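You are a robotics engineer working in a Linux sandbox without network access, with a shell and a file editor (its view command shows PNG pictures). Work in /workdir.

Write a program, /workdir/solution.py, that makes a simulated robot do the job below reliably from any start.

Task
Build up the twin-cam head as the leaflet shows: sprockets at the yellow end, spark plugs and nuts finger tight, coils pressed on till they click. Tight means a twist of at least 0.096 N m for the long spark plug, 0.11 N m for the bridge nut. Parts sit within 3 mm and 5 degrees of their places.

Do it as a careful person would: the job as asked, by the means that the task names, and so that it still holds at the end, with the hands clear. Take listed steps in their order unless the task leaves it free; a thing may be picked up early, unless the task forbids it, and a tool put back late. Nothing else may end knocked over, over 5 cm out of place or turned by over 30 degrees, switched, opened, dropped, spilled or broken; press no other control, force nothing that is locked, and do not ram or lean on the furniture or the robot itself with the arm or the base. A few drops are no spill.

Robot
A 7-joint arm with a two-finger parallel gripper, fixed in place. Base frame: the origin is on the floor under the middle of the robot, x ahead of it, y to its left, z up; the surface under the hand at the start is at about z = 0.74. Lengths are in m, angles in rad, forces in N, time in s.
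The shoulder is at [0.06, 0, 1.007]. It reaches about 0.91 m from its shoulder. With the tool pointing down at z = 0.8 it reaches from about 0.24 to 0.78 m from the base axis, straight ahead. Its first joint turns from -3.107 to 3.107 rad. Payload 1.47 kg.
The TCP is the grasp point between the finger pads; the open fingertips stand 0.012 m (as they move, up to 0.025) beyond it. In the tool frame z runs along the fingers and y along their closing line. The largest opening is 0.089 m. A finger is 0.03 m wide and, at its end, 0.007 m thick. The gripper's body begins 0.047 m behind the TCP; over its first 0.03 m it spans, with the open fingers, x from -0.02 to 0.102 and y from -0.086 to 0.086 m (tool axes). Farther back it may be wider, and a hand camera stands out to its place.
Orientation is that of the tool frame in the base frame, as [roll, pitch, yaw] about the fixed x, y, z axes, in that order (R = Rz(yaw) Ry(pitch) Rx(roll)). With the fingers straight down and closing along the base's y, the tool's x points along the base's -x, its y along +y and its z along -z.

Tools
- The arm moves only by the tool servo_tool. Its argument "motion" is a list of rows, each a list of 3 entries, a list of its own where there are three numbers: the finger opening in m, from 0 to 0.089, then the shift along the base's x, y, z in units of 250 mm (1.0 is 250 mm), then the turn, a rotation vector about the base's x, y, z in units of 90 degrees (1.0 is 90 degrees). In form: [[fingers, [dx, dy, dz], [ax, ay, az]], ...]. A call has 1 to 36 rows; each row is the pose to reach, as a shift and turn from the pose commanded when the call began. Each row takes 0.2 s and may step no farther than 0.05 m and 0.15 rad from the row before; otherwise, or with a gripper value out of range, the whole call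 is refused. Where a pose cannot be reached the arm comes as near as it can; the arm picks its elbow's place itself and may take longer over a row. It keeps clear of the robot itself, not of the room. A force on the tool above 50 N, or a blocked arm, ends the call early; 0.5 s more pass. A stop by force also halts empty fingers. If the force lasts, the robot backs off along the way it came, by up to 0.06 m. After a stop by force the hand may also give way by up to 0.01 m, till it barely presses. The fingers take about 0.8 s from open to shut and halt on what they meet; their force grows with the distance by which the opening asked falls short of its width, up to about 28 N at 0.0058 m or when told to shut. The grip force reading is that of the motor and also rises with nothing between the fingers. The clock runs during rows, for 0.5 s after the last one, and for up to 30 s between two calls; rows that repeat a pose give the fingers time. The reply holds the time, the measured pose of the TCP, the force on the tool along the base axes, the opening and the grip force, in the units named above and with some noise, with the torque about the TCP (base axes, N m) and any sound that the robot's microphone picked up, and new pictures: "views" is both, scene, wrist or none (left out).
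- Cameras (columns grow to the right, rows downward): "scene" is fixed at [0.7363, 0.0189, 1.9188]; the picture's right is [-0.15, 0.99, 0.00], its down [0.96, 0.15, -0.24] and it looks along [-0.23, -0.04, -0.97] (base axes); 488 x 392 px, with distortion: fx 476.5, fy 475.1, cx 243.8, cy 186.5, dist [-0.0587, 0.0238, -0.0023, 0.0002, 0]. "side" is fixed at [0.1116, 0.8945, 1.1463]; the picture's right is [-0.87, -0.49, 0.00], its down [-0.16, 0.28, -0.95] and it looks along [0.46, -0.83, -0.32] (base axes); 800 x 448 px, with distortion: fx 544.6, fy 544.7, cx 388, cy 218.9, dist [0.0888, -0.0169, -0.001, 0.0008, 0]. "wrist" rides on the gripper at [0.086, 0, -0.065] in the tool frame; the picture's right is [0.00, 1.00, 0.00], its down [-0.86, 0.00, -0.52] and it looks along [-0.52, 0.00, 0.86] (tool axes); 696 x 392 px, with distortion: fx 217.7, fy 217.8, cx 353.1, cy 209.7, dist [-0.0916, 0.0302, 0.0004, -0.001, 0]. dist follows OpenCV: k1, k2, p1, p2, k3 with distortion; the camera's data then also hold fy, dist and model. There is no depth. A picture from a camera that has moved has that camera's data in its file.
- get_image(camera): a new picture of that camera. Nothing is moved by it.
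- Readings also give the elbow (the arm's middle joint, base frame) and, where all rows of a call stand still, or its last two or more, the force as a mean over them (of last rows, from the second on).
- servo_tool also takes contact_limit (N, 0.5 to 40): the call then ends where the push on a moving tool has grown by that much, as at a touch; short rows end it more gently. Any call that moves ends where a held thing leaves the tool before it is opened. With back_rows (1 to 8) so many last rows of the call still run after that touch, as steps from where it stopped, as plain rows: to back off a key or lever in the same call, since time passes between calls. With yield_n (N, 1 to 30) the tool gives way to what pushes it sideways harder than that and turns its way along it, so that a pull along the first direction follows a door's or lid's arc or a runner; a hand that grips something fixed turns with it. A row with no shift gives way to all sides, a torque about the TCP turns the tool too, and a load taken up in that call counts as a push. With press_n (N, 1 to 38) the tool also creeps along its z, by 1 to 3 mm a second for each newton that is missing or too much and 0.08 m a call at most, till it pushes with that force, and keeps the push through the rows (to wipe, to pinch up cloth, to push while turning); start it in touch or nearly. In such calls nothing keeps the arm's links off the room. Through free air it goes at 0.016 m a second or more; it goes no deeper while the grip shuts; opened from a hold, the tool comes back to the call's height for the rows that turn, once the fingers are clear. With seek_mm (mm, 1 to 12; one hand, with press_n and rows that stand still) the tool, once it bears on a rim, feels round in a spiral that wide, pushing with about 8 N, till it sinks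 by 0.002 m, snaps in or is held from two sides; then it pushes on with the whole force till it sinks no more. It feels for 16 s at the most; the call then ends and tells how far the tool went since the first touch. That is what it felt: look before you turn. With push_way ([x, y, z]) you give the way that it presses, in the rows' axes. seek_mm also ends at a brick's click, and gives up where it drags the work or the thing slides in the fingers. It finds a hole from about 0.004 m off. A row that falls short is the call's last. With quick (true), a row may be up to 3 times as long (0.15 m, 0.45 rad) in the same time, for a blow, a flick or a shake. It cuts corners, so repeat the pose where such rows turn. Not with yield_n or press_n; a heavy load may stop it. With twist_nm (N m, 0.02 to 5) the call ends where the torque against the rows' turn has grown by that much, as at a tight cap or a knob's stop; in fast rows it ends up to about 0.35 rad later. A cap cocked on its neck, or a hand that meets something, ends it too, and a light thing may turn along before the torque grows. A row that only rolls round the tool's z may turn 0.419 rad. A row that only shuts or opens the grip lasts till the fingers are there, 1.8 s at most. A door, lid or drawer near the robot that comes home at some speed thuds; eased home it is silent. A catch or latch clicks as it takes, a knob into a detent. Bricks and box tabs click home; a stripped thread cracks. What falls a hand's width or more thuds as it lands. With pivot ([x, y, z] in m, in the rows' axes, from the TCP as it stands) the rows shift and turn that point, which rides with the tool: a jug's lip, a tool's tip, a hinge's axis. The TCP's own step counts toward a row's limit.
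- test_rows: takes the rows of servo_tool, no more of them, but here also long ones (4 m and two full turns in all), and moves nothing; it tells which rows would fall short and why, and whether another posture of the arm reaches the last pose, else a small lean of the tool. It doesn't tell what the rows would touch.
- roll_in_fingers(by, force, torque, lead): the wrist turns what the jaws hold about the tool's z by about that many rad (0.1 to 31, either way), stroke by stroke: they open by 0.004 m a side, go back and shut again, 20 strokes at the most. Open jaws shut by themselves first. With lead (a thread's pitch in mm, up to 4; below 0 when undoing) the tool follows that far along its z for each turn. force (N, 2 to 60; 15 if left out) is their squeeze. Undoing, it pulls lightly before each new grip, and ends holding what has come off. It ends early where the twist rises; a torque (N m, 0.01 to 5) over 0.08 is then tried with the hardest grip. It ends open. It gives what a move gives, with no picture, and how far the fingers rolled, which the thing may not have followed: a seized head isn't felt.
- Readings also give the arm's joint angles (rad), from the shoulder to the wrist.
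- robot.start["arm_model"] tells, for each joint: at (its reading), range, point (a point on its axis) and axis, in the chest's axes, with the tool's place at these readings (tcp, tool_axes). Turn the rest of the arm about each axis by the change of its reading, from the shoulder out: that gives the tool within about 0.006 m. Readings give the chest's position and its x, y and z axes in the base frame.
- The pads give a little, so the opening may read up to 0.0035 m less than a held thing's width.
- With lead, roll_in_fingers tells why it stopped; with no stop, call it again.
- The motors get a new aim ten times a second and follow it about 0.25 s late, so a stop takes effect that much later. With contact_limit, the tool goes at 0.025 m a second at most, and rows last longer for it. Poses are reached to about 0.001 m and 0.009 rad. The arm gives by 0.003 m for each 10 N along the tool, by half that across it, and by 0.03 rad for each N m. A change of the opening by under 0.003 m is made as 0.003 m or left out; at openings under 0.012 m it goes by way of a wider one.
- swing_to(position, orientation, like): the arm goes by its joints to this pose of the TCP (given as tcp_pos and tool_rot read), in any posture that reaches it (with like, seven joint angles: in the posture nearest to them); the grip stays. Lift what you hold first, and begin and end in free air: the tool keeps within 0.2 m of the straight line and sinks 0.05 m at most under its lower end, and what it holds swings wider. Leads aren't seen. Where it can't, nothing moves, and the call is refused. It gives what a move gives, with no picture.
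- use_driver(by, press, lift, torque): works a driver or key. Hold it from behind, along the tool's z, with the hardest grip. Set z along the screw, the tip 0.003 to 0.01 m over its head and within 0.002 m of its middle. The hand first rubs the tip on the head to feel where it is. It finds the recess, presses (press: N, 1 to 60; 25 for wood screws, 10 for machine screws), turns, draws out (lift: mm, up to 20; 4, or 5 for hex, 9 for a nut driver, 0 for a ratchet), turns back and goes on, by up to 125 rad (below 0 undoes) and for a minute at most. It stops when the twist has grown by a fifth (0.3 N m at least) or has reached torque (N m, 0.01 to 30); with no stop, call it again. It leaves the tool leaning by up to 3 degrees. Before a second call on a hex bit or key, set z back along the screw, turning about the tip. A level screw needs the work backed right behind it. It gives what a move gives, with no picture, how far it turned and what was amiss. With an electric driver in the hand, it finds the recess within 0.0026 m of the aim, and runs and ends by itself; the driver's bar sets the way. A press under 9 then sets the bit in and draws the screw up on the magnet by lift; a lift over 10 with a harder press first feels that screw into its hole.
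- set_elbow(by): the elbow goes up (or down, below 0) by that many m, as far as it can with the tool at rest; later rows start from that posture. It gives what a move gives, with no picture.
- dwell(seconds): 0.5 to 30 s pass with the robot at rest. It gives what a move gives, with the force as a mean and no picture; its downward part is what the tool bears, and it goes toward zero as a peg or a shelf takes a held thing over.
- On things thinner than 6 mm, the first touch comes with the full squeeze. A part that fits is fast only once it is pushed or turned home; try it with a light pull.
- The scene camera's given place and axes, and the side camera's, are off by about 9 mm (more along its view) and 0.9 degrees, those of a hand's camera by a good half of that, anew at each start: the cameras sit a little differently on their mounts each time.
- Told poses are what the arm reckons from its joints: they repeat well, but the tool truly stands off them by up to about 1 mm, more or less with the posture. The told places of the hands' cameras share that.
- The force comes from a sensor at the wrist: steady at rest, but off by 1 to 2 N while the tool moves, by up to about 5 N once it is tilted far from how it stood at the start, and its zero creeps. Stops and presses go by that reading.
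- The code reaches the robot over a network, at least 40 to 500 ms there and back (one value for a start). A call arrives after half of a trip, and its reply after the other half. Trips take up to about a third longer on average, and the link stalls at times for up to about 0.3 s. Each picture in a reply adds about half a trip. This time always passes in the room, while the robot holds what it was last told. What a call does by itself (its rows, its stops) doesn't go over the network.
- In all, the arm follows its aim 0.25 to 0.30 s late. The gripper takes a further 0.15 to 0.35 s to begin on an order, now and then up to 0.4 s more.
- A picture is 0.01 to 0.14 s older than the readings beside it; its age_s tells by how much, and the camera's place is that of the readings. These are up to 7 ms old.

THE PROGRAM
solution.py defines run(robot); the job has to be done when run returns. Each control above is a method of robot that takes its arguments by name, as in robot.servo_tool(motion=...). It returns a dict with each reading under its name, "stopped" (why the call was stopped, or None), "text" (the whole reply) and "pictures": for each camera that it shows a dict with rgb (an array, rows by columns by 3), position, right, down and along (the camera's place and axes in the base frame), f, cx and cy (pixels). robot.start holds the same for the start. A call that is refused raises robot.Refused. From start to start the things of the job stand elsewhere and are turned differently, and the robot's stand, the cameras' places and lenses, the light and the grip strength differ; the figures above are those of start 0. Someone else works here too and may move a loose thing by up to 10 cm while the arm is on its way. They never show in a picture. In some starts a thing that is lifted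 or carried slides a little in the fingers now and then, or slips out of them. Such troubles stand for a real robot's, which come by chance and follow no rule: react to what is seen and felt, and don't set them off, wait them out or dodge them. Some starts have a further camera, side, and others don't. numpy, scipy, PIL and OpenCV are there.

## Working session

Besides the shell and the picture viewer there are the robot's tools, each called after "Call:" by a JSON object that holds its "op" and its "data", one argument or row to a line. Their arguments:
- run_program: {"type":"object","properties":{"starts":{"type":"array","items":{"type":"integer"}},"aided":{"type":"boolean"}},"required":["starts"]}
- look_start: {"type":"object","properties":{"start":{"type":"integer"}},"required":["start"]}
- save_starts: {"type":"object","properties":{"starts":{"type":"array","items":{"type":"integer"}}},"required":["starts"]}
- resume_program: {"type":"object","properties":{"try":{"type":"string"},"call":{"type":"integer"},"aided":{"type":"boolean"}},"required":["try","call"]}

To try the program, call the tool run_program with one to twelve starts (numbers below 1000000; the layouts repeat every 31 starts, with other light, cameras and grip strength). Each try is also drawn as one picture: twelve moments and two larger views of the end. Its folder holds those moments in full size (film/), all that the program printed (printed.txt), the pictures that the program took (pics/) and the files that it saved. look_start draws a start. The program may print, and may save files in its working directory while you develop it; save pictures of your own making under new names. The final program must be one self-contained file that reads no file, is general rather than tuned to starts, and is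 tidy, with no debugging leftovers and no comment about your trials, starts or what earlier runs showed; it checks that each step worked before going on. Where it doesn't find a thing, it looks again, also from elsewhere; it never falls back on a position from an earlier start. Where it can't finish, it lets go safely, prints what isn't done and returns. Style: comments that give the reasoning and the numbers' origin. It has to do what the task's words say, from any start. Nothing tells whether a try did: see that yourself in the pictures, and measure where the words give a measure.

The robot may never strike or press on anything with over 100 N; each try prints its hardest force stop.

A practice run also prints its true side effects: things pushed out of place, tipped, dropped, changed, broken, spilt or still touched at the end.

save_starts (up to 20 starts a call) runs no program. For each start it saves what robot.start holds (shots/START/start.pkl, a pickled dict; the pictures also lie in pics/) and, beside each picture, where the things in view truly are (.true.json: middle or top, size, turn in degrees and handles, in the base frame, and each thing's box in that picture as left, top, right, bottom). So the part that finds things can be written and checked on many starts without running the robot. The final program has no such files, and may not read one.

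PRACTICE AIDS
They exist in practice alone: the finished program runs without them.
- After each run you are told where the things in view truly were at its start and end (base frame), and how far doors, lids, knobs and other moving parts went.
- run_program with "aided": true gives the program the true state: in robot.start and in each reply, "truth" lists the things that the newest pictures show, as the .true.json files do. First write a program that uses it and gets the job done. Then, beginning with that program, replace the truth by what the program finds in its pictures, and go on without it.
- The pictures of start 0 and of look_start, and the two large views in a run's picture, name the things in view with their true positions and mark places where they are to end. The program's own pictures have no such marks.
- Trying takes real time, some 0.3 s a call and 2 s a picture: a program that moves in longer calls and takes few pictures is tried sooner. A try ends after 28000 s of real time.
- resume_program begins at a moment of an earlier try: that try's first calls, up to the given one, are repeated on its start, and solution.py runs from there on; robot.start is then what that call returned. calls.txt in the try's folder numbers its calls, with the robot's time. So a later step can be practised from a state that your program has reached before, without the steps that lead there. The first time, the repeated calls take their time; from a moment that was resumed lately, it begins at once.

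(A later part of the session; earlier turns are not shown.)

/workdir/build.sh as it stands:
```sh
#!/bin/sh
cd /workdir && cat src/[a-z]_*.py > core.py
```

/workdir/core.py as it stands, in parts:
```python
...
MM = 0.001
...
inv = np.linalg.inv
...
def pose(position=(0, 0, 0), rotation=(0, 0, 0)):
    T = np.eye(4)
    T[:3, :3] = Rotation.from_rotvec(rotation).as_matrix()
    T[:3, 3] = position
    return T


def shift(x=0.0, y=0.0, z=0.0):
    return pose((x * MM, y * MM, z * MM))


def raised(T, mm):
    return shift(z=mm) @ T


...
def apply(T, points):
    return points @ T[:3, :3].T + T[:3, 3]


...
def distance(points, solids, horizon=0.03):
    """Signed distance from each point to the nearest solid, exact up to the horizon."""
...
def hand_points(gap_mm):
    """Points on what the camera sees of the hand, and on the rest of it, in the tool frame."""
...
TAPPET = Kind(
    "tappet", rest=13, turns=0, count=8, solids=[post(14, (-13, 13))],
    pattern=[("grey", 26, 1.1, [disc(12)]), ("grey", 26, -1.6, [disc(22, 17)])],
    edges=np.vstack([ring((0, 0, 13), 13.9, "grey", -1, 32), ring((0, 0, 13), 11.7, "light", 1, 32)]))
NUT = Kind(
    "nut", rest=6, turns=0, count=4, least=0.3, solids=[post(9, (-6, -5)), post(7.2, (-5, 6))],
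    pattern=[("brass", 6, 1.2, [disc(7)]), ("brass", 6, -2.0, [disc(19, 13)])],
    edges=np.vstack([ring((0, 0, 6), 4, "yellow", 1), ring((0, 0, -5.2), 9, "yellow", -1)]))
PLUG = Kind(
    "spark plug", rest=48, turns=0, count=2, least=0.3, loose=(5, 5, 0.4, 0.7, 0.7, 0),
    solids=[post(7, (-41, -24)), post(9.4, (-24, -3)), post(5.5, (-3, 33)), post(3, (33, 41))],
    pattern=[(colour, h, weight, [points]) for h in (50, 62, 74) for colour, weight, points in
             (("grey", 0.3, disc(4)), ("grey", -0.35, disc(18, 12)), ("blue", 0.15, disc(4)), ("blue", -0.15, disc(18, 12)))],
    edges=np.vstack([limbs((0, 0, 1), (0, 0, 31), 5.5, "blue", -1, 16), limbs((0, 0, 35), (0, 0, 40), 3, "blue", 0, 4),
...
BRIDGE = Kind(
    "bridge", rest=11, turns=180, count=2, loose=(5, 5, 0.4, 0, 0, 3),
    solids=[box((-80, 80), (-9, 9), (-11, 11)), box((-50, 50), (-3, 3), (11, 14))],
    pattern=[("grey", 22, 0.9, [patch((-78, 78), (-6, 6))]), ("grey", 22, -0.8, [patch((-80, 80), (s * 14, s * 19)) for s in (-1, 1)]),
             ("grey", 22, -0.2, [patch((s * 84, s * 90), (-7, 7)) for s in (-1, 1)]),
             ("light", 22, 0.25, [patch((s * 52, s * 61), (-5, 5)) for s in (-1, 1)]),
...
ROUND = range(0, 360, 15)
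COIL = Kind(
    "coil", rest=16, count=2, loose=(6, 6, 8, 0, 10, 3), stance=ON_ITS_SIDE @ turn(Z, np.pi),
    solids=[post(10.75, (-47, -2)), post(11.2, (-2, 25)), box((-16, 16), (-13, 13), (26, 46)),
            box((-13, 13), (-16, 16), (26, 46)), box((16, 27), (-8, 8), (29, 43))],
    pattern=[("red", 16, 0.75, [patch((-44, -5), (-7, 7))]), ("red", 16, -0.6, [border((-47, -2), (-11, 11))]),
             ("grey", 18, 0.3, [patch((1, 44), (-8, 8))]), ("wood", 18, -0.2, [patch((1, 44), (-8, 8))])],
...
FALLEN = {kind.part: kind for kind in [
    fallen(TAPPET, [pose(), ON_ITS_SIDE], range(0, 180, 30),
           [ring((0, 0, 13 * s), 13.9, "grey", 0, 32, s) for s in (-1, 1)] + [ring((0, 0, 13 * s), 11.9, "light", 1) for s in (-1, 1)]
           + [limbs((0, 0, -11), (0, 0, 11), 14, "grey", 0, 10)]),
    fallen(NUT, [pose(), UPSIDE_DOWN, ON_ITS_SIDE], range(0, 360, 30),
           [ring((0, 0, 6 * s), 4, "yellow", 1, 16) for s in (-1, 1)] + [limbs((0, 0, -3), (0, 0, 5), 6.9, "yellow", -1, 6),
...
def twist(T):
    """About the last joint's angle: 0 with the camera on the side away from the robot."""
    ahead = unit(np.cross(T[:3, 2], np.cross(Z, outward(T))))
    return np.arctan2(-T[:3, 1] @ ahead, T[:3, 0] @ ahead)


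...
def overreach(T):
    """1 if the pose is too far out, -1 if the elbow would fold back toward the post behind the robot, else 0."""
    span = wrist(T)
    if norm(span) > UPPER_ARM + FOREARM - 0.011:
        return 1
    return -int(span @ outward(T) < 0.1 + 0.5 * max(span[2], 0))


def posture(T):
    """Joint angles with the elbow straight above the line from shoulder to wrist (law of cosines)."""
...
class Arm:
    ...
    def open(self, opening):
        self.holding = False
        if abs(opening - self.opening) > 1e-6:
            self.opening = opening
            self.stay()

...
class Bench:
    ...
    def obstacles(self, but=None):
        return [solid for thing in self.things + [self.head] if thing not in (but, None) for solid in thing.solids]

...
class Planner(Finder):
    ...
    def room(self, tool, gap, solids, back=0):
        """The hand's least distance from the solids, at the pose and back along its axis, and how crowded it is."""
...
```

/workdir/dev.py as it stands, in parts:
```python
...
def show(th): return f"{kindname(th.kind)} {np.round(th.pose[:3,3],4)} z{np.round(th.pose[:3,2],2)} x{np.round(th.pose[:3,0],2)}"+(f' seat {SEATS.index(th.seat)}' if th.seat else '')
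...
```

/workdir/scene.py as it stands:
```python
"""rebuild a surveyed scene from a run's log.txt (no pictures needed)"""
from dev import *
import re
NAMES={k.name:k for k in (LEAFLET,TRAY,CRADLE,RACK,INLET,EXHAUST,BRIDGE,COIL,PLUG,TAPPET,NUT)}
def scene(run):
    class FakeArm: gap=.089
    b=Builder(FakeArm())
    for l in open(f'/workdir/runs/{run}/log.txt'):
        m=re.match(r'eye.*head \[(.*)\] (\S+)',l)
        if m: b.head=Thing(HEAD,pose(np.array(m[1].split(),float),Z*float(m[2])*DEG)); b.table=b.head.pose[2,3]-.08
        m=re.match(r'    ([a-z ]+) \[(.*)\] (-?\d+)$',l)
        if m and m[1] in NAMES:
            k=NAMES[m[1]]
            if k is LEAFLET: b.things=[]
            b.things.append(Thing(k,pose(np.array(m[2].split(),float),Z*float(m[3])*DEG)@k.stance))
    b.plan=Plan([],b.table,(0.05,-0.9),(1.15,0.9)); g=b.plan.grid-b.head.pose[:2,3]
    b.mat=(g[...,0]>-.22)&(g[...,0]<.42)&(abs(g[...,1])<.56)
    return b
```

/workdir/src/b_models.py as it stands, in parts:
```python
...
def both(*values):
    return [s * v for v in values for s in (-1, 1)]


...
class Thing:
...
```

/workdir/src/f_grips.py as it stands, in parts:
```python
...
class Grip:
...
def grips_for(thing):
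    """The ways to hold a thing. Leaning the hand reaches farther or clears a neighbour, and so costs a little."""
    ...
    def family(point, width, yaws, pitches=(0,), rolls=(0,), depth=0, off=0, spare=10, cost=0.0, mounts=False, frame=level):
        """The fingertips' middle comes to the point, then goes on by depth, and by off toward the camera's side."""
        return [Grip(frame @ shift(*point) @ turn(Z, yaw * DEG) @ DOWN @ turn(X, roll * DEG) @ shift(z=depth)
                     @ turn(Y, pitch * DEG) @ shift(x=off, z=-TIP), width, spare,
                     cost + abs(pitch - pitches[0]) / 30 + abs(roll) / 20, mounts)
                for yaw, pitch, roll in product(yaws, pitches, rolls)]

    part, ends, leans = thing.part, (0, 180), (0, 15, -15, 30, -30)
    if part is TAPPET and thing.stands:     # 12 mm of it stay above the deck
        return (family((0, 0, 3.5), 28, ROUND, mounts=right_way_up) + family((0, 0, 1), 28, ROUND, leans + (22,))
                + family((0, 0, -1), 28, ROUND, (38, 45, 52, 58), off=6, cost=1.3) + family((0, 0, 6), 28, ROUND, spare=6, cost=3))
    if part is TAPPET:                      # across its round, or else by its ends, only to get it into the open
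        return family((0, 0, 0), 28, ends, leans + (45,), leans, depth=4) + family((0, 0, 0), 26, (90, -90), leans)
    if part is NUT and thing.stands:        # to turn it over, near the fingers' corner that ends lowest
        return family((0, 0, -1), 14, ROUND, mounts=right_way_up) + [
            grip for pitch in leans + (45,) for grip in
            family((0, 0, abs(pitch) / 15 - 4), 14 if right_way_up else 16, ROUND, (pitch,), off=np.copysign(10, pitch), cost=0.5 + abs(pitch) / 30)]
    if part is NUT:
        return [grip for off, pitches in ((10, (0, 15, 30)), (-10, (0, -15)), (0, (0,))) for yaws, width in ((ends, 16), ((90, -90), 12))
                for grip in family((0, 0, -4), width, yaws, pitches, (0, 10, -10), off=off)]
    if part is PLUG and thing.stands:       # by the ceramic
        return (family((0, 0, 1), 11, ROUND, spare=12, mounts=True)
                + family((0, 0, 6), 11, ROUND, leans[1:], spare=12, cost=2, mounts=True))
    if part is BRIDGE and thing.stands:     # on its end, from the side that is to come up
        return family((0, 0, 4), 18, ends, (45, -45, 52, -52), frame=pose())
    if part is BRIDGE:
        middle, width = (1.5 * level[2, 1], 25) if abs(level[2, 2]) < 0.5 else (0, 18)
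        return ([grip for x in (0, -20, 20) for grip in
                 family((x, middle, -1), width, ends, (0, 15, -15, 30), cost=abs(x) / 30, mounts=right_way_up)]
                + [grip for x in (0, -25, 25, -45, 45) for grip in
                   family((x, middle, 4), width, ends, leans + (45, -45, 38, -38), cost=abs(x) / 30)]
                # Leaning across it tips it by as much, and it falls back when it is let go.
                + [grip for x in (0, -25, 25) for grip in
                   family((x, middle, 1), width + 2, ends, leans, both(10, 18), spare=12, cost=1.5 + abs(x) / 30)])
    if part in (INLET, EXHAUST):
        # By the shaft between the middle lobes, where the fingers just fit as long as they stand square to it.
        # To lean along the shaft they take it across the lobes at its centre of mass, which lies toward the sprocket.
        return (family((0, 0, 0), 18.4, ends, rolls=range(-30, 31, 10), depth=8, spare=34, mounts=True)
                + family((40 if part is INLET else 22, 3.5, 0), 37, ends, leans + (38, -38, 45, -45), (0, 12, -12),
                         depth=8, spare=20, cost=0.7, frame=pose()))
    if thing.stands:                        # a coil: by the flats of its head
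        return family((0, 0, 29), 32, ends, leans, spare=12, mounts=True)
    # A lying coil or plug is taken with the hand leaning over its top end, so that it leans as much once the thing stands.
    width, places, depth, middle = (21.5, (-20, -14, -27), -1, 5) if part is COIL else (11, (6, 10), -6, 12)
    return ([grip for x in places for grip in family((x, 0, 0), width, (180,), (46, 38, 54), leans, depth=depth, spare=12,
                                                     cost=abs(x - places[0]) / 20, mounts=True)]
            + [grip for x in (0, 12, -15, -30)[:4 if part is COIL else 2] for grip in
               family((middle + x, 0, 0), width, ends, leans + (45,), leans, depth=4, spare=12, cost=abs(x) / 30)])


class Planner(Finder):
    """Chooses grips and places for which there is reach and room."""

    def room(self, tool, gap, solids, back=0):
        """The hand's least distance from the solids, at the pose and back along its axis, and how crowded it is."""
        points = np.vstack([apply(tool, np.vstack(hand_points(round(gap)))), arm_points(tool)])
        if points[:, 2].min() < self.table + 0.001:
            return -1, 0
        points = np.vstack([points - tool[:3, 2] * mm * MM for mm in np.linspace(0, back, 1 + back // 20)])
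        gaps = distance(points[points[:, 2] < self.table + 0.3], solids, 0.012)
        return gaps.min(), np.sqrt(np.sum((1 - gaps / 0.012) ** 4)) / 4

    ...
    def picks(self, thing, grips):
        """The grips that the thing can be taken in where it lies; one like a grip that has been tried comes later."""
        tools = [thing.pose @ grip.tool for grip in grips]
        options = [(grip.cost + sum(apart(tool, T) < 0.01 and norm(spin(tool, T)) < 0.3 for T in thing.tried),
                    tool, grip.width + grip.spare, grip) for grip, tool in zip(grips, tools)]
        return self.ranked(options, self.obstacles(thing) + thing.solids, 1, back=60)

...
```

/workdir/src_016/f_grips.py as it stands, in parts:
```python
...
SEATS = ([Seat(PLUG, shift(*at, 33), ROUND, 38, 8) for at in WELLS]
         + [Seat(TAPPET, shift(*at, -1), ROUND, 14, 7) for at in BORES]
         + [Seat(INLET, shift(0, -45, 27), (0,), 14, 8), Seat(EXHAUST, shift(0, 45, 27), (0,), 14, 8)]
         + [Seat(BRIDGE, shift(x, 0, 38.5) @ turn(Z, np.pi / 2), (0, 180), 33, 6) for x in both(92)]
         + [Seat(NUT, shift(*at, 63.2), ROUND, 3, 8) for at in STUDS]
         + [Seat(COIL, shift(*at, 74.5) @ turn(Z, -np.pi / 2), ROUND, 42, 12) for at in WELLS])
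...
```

```bash
cd /workdir && cat > d6.py <<'E'
from scene import *
import random,collections
random.seed(int(sys.argv[1])); t0=time.time()
res=collections.Counter()
for run in sys.argv[2:]:
    b=scene(run); allthings=list(b.things)
    for part,first in ((PLUG,0),(TAPPET,2),(BRIDGE,12),(NUT,14),(COIL,18)):
        done={s.part for s in SEATS[:first]}
        b.things=[t for t in allthings if t.part not in done and t.part is not part]+[Thing(s.part,b.head.pose@s.pose,s) for s in SEATS[:first]]
        n=0
        while n<12:
            T=pose(b.head.pose[:3,3]+(random.uniform(-.2,.13),random.uniform(-.3,.3),0),Z*random.random()*6.28)@random.choice(FALLEN[part].stances)
            T=raised(T,(b.table-apply(T,part.hull)[:,2].min())/MM)
            d=distance(apply(T,part.hull),b.obstacles()).min()
            if not 0<d<.02: continue
            n+=1; th=Thing(FALLEN[part],T)
            r=any(b.picks(th,grips_for(th))); res[part.name,r]+=1
            if not r: print(run,show(th),np.round(apply(inv(b.head.pose),T[:3,3])*1000),[(o.kind.name,round(d*1000)) for o in b.things+[b.head] for d in [distance(apply(th.pose,th.part.hull),o.solids,.06).min()] if d<.04],flush=True)
print(sorted(res.items()),round(time.time()-t0))
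E
python3 - <<'E'
p='/workdir/src/f_grips.py'; s=open(p).read()
old=s[s.index("    if part is TAPPET and thing.stands:"):s.index("    if part is PLUG and thing.stands:")]
new='''    if part in (TAPPET, NUT):               # one that has rolled against a wall can still be pinched by the fingers' edge
        point, width, off = ((0, 0, -3), 27, 9) if part is TAPPET else ((0, 0, -2), 15, 11)
        pinches = [grip for sign in (1, -1) for grip in
                   family(point, width, ROUND, (0, 15 * sign, 30 * sign), off=off * sign, spare=16, cost=4)]
    if part is TAPPET and thing.stands:     # 12 mm of it stay above the deck
        return (family((0, 0, 3.5), 28, ROUND, mounts=right_way_up) + family((0, 0, 1), 28, ROUND, leans + (22,))
                + family((0, 0, -1), 28, ROUND, (38, 45, 52, 58), off=6, cost=1.3)
                + family((0, 0, 6), 28, ROUND, spare=6, cost=3) + pinches)
    if part is TAPPET:                      # across its round, or else by its ends, only to get it into the open
        return (family((0, 0, 0), 28, ends, leans + (45,), leans, depth=4) + family((0, 0, 0), 26, (90, -90), leans)
                + pinches)
    if part is NUT and thing.stands:        # to turn it over, near the fingers' corner that ends lowest
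        return family((0, 0, -1), 14, ROUND, mounts=right_way_up) + pinches + [
            grip for pitch in leans + (45,) for grip in
            family((0, 0, abs(pitch) / 15 - 4), 14 if right_way_up else 16, ROUND, (pitch,), off=np.copysign(10, pitch), cost=0.5 + abs(pitch) / 30)]
    if part is NUT:
        return [grip for off, pitches in ((10, (0, 15, 30)), (-10, (0, -15)), (0, (0,))) for yaws, width in ((ends, 16), ((90, -90), 12))
                for grip in family((0, 0, -4), width, yaws, pitches, (0, 10, -10), off=off)] + pinches
'''
s=s.replace(old,new); open(p,'w').write(s)
E
./build.sh; (python3 d6.py 0 022_start4 022_start6 > /tmp/a.txt 2>&1 & python3 d6.py 1 022_start7 021_start2 > /tmp/b.txt 2>&1; wait); cat /tmp/a.txt /tmp/b.txt | sed 's/  */ /g'
```

```text
022_start4 F_PLUG [0.4351 0.0943 0.7504] z[ 0.84 -0.54 0. ] x[ 0. -0. -1.] [ -44. -185. -71.] [('tappet', 15), ('tappet', 21)]
022_start4 F_PLUG [0.5783 0.1863 0.7504] z[0.93 0.37 0. ] x[ 0. 0. -1.] [-136. -42. -71.] [('tray', 27), ('bridge', 36), ('head', 12)]
022_start4 F_PLUG [0.4931 0.1382 0.7504] z[-0.59 0.81 0. ] x[-0. 0. -1.] [ -88. -127. -71.] [('bridge', 12), ('tappet', 13), ('head', 15)]
022_start4 F_PLUG [ 0.6052 -0.2425 0.7504] z[0.06 1. 0. ] x[ 0. 0. -1.] [293. -15. -71.] [('cradle', 0), ('inlet camshaft', 36)]
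022_start4 F_PLUG [ 0.5364 -0.0773 0.7504] z[-0.63 0.77 0. ] x[-0. 0. -1.] [127. -84. -71.] [('cradle', 33), ('rack', 15), ('head', 10)]
022_start4 F_PLUG [0.7437 0.1555 0.7504] z[-0.76 -0.65 0. ] x[-0. -0. -1.] [-105. 124. -71.] [('head', 7)]
022_start4 F_PLUG [0.4336 0.1586 0.7504] z[0.93 0.36 0. ] x[ 0. 0. -1.] [-109. -187. -71.] [('bridge', 13), ('tappet', 11)]
022_start4 F_TAPPET [ 0.4612 -0.1804 0.754 ] z[0. 0. 1.] x[-1. 0.02 0. ] [ 230. -159. -67.] [('rack', 0), ('coil', 15)]
022_start4 F_TAPPET [0.7284 0.1403 0.7547] z[-0.32 0.95 0. ] x[-0. 0. -1.] [-90. 108. -66.] [('head', 8)]
022_start4 F_BRIDGE [0.5723 0.1848 0.75 ] z[-0.29 0.96 0. ] x[-0.96 -0.29 0. ] [-135. -48. -71.] [('tray', 10), ('head', 9)]
022_start4 F_NUT [0.6136 0.1821 0.75 ] z[ 0.91 -0.42 0. ] x[ 0. -0. -1.] [-132. -7. -71.] [('tray', 39), ('head', 8)]
022_start4 F_NUT [0.725 0.088 0.747] z[0. 0. 1.] x[-0.64 0.77 0. ] [-38. 105. -74.] [('head', 13)]
022_start4 F_NUT [ 0.5505 -0.0869 0.75 ] z[-0.13 0.99 0. ] x[-0. 0. -1.] [137. -70. -71.] [('rack', 19), ('head', 27)]
022_start4 F_NUT [ 0.5536 -0.0663 0.75 ] z[0.93 0.37 0. ] x[ 0. 0. -1.] [116. -67. -71.] [('rack', 39), ('head', 5)]
022_start4 F_COIL [ 0.7246 -0.0316 0.757 ] z[-0.21 -0.98 0. ] x[0. 0. 1.] [ 82. 104. -64.] [('cradle', 15), ('head', 1)]
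022_start4 F_COIL [0.729 0.1954 0.757 ] z[ 0.99 -0.12 0. ] x[-0. 0. 1.] [-145. 109. -64.] [('tray', 17), ('head', 34)]
022_start4 F_COIL [0.5038 0.0351 0.757 ] z[-0.14 -0.99 0. ] x[0. 0. 1.] [ 15. -116. -64.] [('head', 16)]
022_start6 F_PLUG [0.6644 0.0232 0.7504] z[0.99 0.13 0. ] x[ 0. 0. -1.] [-122. 95. -71.] [('tappet', 18), ('head', 7)]
022_start6 F_PLUG [ 0.3989 -0.1519 0.7504] z[0.91 0.42 0. ] x[ 0. 0. -1.] [ 52. -171. -71.] [('tappet', 6)]
022_start6 F_PLUG [ 0.4373 -0.0291 0.7504] z[-0.64 0.77 0. ] x[-0. 0. -1.] [ -70. -133. -71.] [('bridge', 2), ('bridge', 3), ('head', 18)]
022_start6 F_PLUG [0.5541 0.0251 0.7504] z[ 1. -0.03 0. ] x[ 0. -0. -1.] [-124. -16. -71.] [('head', 8)]
022_start6 F_PLUG [ 0.4586 -0.1404 0.7504] z[-0.33 -0.95 0. ] x[-0. -0. -1.] [ 41. -111. -71.] [('tappet', 24), ('head', 9)]
022_start6 F_PLUG [ 0.4503 -0.0633 0.7504] z[ 0.73 -0.68 0. ] x[ 0. -0. -1.] [ -36. -120. -71.] [('bridge', 1), ('bridge', 20), ('tappet', 40), ('head', 5)]
022_start6 F_PLUG [ 0.376 -0.041 0.7504] z[ 0.61 -0.79 0. ] x[ 0. -0. -1.] [ -59. -194. -71.] [('bridge', 2), ('tappet', 31)]
022_start6 F_TAPPET [ 0.6756 -0.0278 0.7547] z[ 0.29 -0.96 0. ] x[ 0. -0. -1.] [-71. 106. -66.] [('head', 6)]
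022_start6 F_TAPPET [ 0.6906 -0.2096 0.7547] z[-0.38 0.92 0. ] x[-0. 0. -1.] [110. 120. -66.] [('cradle', 4), ('exhaust camshaft', 14), ('head', 20)]
022_start6 F_TAPPET [ 0.6877 -0.0774 0.7547] z[ 0.95 -0.32 0. ] x[ 0. -0. -1.] [-22. 118. -66.] [('head', 18)]
022_start6 F_BRIDGE [0.6684 0.0173 0.755 ] z[ 0. 0. -1.] x[-0.93 0.37 0. ] [-116. 99. -66.] [('leaflet', 11), ('tray', 23), ('head', 9)]
022_start6 F_NUT [ 0.5507 -0.2169 0.75 ] z[-0.81 0.58 0. ] x[-0. 0. -1.] [118. -19. -71.] [('cradle', 13), ('head', 5)]
022_start6 F_NUT [ 0.6864 -0.2131 0.75 ] z[ 0.91 -0.42 0. ] x[ 0. -0. -1.] [114. 116. -71.] [('cradle', 9), ('head', 29)]
022_start6 F_NUT [ 0.4728 -0.0805 0.75 ] z[0.54 0.84 0. ] x[ 0. 0. -1.] [-19. -97. -71.] [('head', 5)]
022_start6 F_NUT [ 0.6761 -0.1727 0.747 ] z[0. 0. 1.] x[0.91 0.41 0. ] [ 74. 106. -74.] [('head', 14)]
022_start6 F_NUT [ 0.6658 -0.0821 0.75 ] z[0.89 0.45 0. ] x[ 0. 0. -1.] [-17. 96. -71.] [('head', 3)]
022_start6 F_NUT [0.5738 0.0149 0.75 ] z[-0.39 -0.92 0. ] x[-0. -0. -1.] [-114. 4. -71.] [('head', 3)]
022_start6 F_COIL [ 0.688 -0.1913 0.757 ] z[0.74 0.67 0. ] x[-0. -0. 1.] [ 92. 118. -64.] [('leaflet', 24), ('cradle', 3), ('head', 5)]
022_start6 F_COIL [ 0.4528 -0.2102 0.757 ] z[ 0.01 -1. 0. ] x[0. 0. 1.] [ 111. -117. -64.] [('rack', 14), ('head', 24)]
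022_start6 F_COIL [ 0.4599 -0.1855 0.757 ] z[-0.23 -0.97 0. ] x[0. 0. 1.] [ 86. -110. -64.] [('rack', 36), ('head', 6)]
022_start6 F_COIL [ 0.4446 -0.2606 0.757 ] z[-0.7 -0.71 0. ] x[0. 0. 1.] [ 161. -126. -64.] [('rack', 14), ('head', 24)]
022_start6 F_COIL [ 0.6918 -0.1102 0.757 ] z[0.64 0.77 0. ] x[-0. -0. 1.] [ 11. 122. -64.] [('leaflet', 24), ('head', 1)]
[(('bridge', False), 2), (('bridge', True), 22), (('coil', False), 8), (('coil', True), 16), (('nut', False), 10), (('nut', True), 14), (('spark plug', False), 14), (('spark plug', True), 10), (('tappet', False), 5), (('tappet', True), 19)] 189
022_start7 F_PLUG [0.3638 0.2071 0.7502] z[-1. -0.01 0. ] x[-0. -0. -1.] [-157. -57. -71.] [('tray', 29), ('bridge', 2), ('bridge', 39), ('head', 31)]
022_start7 F_PLUG [ 0.5309 -0.0216 0.7502] z[-0.21 -0.98 0. ] x[-0. -0. -1.] [ 71. 110. -71.] [('tappet', 6), ('head', 15)]
022_start7 F_PLUG [0.2495 0.148 0.7502] z[0.78 0.63 0. ] x[ 0. 0. -1.] [ -98. -171. -71.] [('bridge', 5)]
022_start7 F_PLUG [ 0.3725 -0.0887 0.7502] z[-0.96 -0.3 0. ] x[-0. -0. -1.] [138. -49. -71.] [('rack', 2), ('head', 17)]
022_start7 F_PLUG [0.3476 0.2639 0.7502] z[ 0.96 -0.28 0. ] x[ 0. -0. -1.] [-214. -73. -71.] [('bridge', 13)]
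022_start7 F_PLUG [ 0.3722 -0.2335 0.7502] z[0.13 0.99 0. ] x[ 0. 0. -1.] [283. -49. -71.] [('cradle', 10), ('rack', 37), ('coil', 20)]
022_start7 F_PLUG [ 0.4027 -0.1418 0.7502] z[-0.84 -0.54 0. ] x[-0. -0. -1.] [192. -18. -71.] [('cradle', 9), ('rack', 39), ('inlet camshaft', 28)]
022_start7 F_BRIDGE [ 0.4231 -0.1102 0.7548] z[ 0. -0. -1.] x[1. 0.05 0. ] [160. 2. -66.] [('cradle', 33), ('rack', 12)]
022_start7 F_BRIDGE [ 0.4417 -0.1319 0.7548] z[ 0. -0. -1.] x[0.99 0.16 0. ] [182. 21. -66.] [('cradle', 17), ('rack', 32)]
022_start7 F_BRIDGE [0.31 0.1155 0.7548] z[ 0. -0. -1.] x[0.11 0.99 0. ] [ -66. -111. -66.] [('head', 15)]
022_start7 F_NUT [ 0.2988 -0.0801 0.7498] z[ 0.73 -0.68 0. ] x[ 0. -0. -1.] [ 130. -122. -71.] [('rack', 3), ('head', 40)]
022_start7 F_NUT [ 0.5008 -0.078 0.7498] z[0.33 0.94 0. ] x[ 0. 0. -1.] [128. 80. -71.] [('head', 17)]
022_start7 F_NUT [ 0.3262 -0.0867 0.7498] z[0.01 1. 0. ] x[ 0. 0. -1.] [136. -95. -71.] [('rack', 0), ('head', 28)]
022_start7 F_NUT [ 0.3284 -0.0538 0.7498] z[0.09 1. 0. ] x[ 0. 0. -1.] [103. -93. -71.] [('rack', 34), ('head', 2)]
022_start7 F_COIL [ 0.4568 -0.1277 0.7568] z[0.91 0.41 0. ] x[-0. 0. 1.] [177. 36. -64.] [('cradle', 8)]
022_start7 F_COIL [ 0.4515 -0.1153 0.7568] z[-0.66 -0.75 0. ] x[0. 0. 1.] [165. 30. -64.] [('cradle', 1), ('head', 20)]
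022_start7 F_COIL [ 0.2539 -0.0489 0.7568] z[ 0.98 -0.19 0. ] x[-0. 0. 1.] [ 98. -167. -64.] [('rack', 18), ('head', 36)]
022_start7 F_COIL [0.279 0.1009 0.7568] z[1. 0.08 0. ] x[-0. 0. 1.] [ -51. -142. -64.] [('head', 12)]
022_start7 F_COIL [ 0.4573 -0.1064 0.7568] z[-0.64 -0.77 0. ] x[0. 0. 1.] [156. 36. -64.] [('cradle', 8), ('head', 10)]
021_start2 F_PLUG [0.3232 0.2091 0.7499] z[0.86 0.51 0. ] x[ 0. 0. -1.] [-159. -197. -71.] [('bridge', 2)]
021_start2 F_PLUG [ 0.3581 -0.1174 0.7499] z[0.79 0.61 0. ] x[ 0. 0. -1.] [ 168. -162. -71.] [('rack', 2)]
021_start2 F_PLUG [ 0.3862 -0.0725 0.7499] z[0.95 0.31 0. ] x[ 0. 0. -1.] [ 123. -134. -71.] [('rack', 30), ('head', 14)]
021_start2 F_PLUG [0.6299 0.1787 0.7499] z[-0.99 -0.17 0. ] x[-0. -0. -1.] [-128. 110. -71.] [('tray', 37), ('head', 14)]
021_start2 F_TAPPET [0.5345 0.1915 0.7542] z[ 0.2 -0.98 0. ] x[ 0. -0. -1.] [-141. 14. -66.] [('tray', 21), ('bridge', 16), ('head', 3)]
021_start2 F_BRIDGE [0.6318 0.0641 0.7515] z[0. 0. 1.] x[ 0.17 -0.99 0. ] [-14. 112. -69.] [('head', 6)]
021_start2 F_BRIDGE [ 0.4205 -0.0895 0.7515] z[0. 0. 1.] x[-0.99 -0.12 0. ] [ 140. -100. -69.] [('rack', 14), ('head', 18)]
021_start2 F_NUT [0.4167 0.1201 0.7495] z[-0.18 -0.98 0. ] x[-0. -0. -1.] [ -70. -103. -71.] [('head', 11)]
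021_start2 F_NUT [0.4218 0.0728 0.7495] z[-0.97 -0.23 0. ] x[-0. -0. -1.] [-22. -98. -71.] [('head', 7)]
021_start2 F_NUT [0.5295 0.1712 0.7495] z[-0.99 0.14 0. ] x[-0. 0. -1.] [-121. 9. -71.] [('head', 7)]
021_start2 F_NUT [0.493 0.1791 0.7465] z[0. 0. 1.] x[-0.94 -0.34 0. ] [-129. -27. -74.] [('head', 17)]
021_start2 F_NUT [ 0.4694 -0.0672 0.7495] z[0.52 0.85 0. ] x[ 0. 0. -1.] [117. -51. -71.] [('head', 6)]
021_start2 F_NUT [ 0.4457 -0.07 0.7495] z[0.81 0.59 0. ] x[ 0. 0. -1.] [120. -75. -71.] [('head', 8)]
021_start2 F_NUT [0.4082 0.0718 0.7495] z[-0.06 -1. 0. ] x[-0. -0. -1.] [ -22. -112. -71.] [('head', 20)]
021_start2 F_COIL [ 0.4656 -0.1308 0.7565] z[0.57 0.82 0. ] x[-0. -0. 1.] [181. -55. -64.] [('cradle', 6), ('rack', 4), ('inlet camshaft', 37), ('head', 31)]
021_start2 F_COIL [0.607 0.175 0.7565] z[-0.97 0.23 0. ] x[ 0. -0. 1.] [-125. 87. -64.] [('tray', 27), ('head', 11)]
021_start2 F_COIL [0.642 0.1188 0.7565] z[ 0.43 -0.9 0. ] x[0. 0. 1.] [-68. 122. -64.] [('head', 9)]
021_start2 F_COIL [0.441 0.1759 0.7565] z[-0.83 -0.56 0. ] x[0. 0. 1.] [-126. -79. -64.] [('head', 6)]
[(('bridge', False), 5), (('bridge', True), 19), (('coil', False), 9), (('coil', True), 15), (('nut', False), 11), (('nut', True), 13), (('spark plug', False), 11), (('spark plug', True), 13), (('tappet', False), 1), (('tappet', True), 23)] 183
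```

```bash
cd /workdir && python3 - <<'E'
p='/workdir/src/f_grips.py'; s=open(p).read()
old=s[s.index("        point, width, off = ((0, 0, -3)"):s.index("    if part is TAPPET and thing.stands:")]
new='''        point, width, off = ((0, 0, -3), 27, 9) if part is TAPPET else ((0, 0, -1.5), 15, 12)
        pinches = [grip for sign, pitches in ((1, (0, 15, 30, 45, 56)), (-1, (0, -12, -22, -32))) for grip in
                   family(point, width, ROUND, pitches, off=off * sign, spare=14, cost=4)]
'''
s=s.replace(old,new)
s=s.replace("[grip for x in (0, -25, 25, -45, 45) for grip in","[grip for x in [0] + both(25, 45, 68) for grip in")
old=s[s.index("    width, places, depth, middle = "):s.index("\n\n\nclass Planner")]
new='''    # Any place along it will do to shift it, the nearer to its centre of mass the better.
    width, places, depth = (21.5, (-20, -14, -27), -1) if part is COIL else (11, (6, 10), -6)
    others = {5: 22, 17: 22, -10: 21.5, -25: 21.5, -40: 21.5} if part is COIL else {12: 11, 24: 11, -12: 18, 34: 11, -38: 15}
    return ([grip for x in places for grip in family((x, 0, 0), width, (180,), (46, 38, 54), leans, depth=depth, spare=12,
                                                     cost=abs(x - places[0]) / 20, mounts=True)]
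            + [grip for (rank, x), spare in product(enumerate(others), (12, 6)) for grip in
               family((x, 0, 0), others[x], ends, leans + (45,), leans, depth=4, spare=spare, cost=rank / 2 + (12 - spare) / 2)])'''
s=s.replace(old,new); open(p,'w').write(s)
E
./build.sh; (python3 d6.py 0 022_start4 022_start6 > /tmp/a.txt 2>&1 & python3 d6.py 1 022_start7 021_start2 > /tmp/b.txt 2>&1; wait); tail -qn1 /tmp/a.txt /tmp/b.txt; grep -h "NUT\|TAPP" /tmp/a.txt /tmp/b.txt | sed 's/  */ /g; s/ x\[[^]]*\]//'
```

```text
[(('bridge', False), 1), (('bridge', True), 23), (('coil', False), 5), (('coil', True), 19), (('nut', False), 10), (('nut', True), 14), (('spark plug', False), 10), (('spark plug', True), 14), (('tappet', False), 4), (('tappet', True), 20)] 284
[(('bridge', False), 2), (('bridge', True), 22), (('coil', False), 6), (('coil', True), 18), (('nut', False), 11), (('nut', True), 13), (('spark plug', False), 3), (('spark plug', True), 21), (('tappet', False), 1), (('tappet', True), 23)] 257
022_start4 F_TAPPET [0.7284 0.1403 0.7547] z[-0.32 0.95 0. ] [-90. 108. -66.] [('head', 8)]
022_start4 F_NUT [0.6136 0.1821 0.75 ] z[ 0.91 -0.42 0. ] [-132. -7. -71.] [('tray', 39), ('head', 8)]
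022_start4 F_NUT [0.725 0.088 0.747] z[0. 0. 1.] [-38. 105. -74.] [('head', 13)]
022_start4 F_NUT [ 0.5505 -0.0869 0.75 ] z[-0.13 0.99 0. ] [137. -70. -71.] [('rack', 19), ('head', 27)]
022_start4 F_NUT [ 0.5536 -0.0663 0.75 ] z[0.93 0.37 0. ] [116. -67. -71.] [('rack', 39), ('head', 5)]
022_start6 F_TAPPET [ 0.6756 -0.0278 0.7547] z[ 0.29 -0.96 0. ] [-71. 106. -66.] [('head', 6)]
022_start6 F_TAPPET [ 0.6906 -0.2096 0.7547] z[-0.38 0.92 0. ] [110. 120. -66.] [('cradle', 4), ('exhaust camshaft', 14), ('head', 20)]
022_start6 F_TAPPET [ 0.6877 -0.0774 0.7547] z[ 0.95 -0.32 0. ] [-22. 118. -66.] [('head', 18)]
022_start6 F_NUT [ 0.5507 -0.2169 0.75 ] z[-0.81 0.58 0. ] [118. -19. -71.] [('cradle', 13), ('head', 5)]
022_start6 F_NUT [ 0.6864 -0.2131 0.75 ] z[ 0.91 -0.42 0. ] [114. 116. -71.] [('cradle', 9), ('head', 29)]
022_start6 F_NUT [ 0.4728 -0.0805 0.75 ] z[0.54 0.84 0. ] [-19. -97. -71.] [('head', 5)]
022_start6 F_NUT [ 0.6761 -0.1727 0.747 ] z[0. 0. 1.] [ 74. 106. -74.] [('head', 14)]
022_start6 F_NUT [ 0.6658 -0.0821 0.75 ] z[0.89 0.45 0. ] [-17. 96. -71.] [('head', 3)]
022_start6 F_NUT [0.5738 0.0149 0.75 ] z[-0.39 -0.92 0. ] [-114. 4. -71.] [('head', 3)]
022_start7 F_NUT [ 0.2988 -0.0801 0.7498] z[ 0.73 -0.68 0. ] [ 130. -122. -71.] [('rack', 3), ('head', 40)]
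022_start7 F_NUT [ 0.5008 -0.078 0.7498] z[0.33 0.94 0. ] [128. 80. -71.] [('head', 17)]
022_start7 F_NUT [ 0.3262 -0.0867 0.7498] z[0.01 1. 0. ] [136. -95. -71.] [('rack', 0), ('head', 28)]
022_start7 F_NUT [ 0.3284 -0.0538 0.7498] z[0.09 1. 0. ] [103. -93. -71.] [('rack', 34), ('head', 2)]
021_start2 F_TAPPET [0.5345 0.1915 0.7542] z[ 0.2 -0.98 0. ] [-141. 14. -66.] [('tray', 21), ('bridge', 16), ('head', 3)]
021_start2 F_NUT [0.4167 0.1201 0.7495] z[-0.18 -0.98 0. ] [ -70. -103. -71.] [('head', 11)]
021_start2 F_NUT [0.4218 0.0728 0.7495] z[-0.97 -0.23 0. ] [-22. -98. -71.] [('head', 7)]
021_start2 F_NUT [0.5295 0.1712 0.7495] z[-0.99 0.14 0. ] [-121. 9. -71.] [('head', 7)]
021_start2 F_NUT [0.493 0.1791 0.7465] z[0. 0. 1.] [-129. -27. -74.] [('head', 17)]
021_start2 F_NUT [ 0.4694 -0.0672 0.7495] z[0.52 0.85 0. ] [117. -51. -71.] [('head', 6)]
021_start2 F_NUT [ 0.4457 -0.07 0.7495] z[0.81 0.59 0. ] [120. -75. -71.] [('head', 8)]
021_start2 F_NUT [0.4082 0.0718 0.7495] z[-0.06 -1. 0. ] [ -22. -112. -71.] [('head', 20)]
```

```bash
cd /workdir && cat > d7.py <<'E'
from scene import *
b=scene('021_start2'); first=14
done={s.part for s in SEATS[:first]}
b.things=[t for t in b.things if t.part not in done and t.part is not NUT]+[Thing(s.part,b.head.pose@s.pose,s) for s in SEATS[:first]]
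for hx,hy in((-22,-112),(-129,-35),(120,-60),(-22,-98),(0,100)):
    th=Thing(FALLEN[NUT],pose(apply(b.head.pose,np.array([hx,hy,-74])*MM)))
    out=[]; S=b.obstacles(th)+th.solids
    for g in grips_for(th):
        T=th.pose@g.tool
        if T[2,2]>-.5: continue
        gap=b.room(T,g.width+g.spare,S,60)[0]
        P=np.vstack(hand_points(round(g.width+g.spare))); d=distance(apply(T,P),S)
        out.append((round(gap*1000,1),np.round(T[:3,2],2),round(twist(T)/DEG),[overreach(A) for A in (T,T@shift(z=-60))],round(posture(T@shift(z=-60))[5],2),np.round(P[d.argmin()]*1000)))
    print(hx,hy,th.pose[:3,3]); out.sort(key=lambda o:-o[0]); ok=[o for o in out if o[0]>1]; print(' free',len(ok))
    for o in sorted(ok,key=lambda o:abs(o[2]))[:30:4]: print('   ',*o)
E
python3 d7.py
```

```text
-22 -112 [0.4082 0.0723 0.7465]
 free 30
    5.7 [ 0.8   0.21 -0.56] -2 [-1, -1] -1.85 [-15. -14.  25.]
    5.7 [ 0.83 -0.   -0.56] 7 [-1, -1] -1.8 [-15. -14.  25.]
    3.8 [ 0.5  -0.   -0.87] 10 [0, 0] -0.21 [-15. -12.  25.]
    5.7 [ 0.8  -0.21 -0.56] 16 [0, -1] -1.57 [-15. -14.  25.]
    2.9 [ 0.48 -0.13 -0.87] 24 [0, 0] -0.15 [ 96. -18. -50.]
    2.6 [ 0.59 -0.59 -0.56] 43 [0, 0] -0.69 [ 15. -22.  25.]
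    3.5 [ 0.26  0.   -0.97] -169 [0, 0] 0.28 [ 11. -12.  25.]
    3.0 [ 0.48  0.13 -0.87] 177 [0, 0] -0.21 [-15. -20.  25.]
-129 -35 [0.4852 0.1793 0.7465]
 free 1
    1.4 [ 0.41 -0.72 -0.56] 80 [0, 0] 0.46 [ 15. -18.  25.]
120 -60 [ 0.4602 -0.0697  0.7465]
 free 0
-22 -98 [0.4222 0.0723 0.7465]
 free 0
0 100 [0.6202 0.0503 0.7465]
 free 0
```

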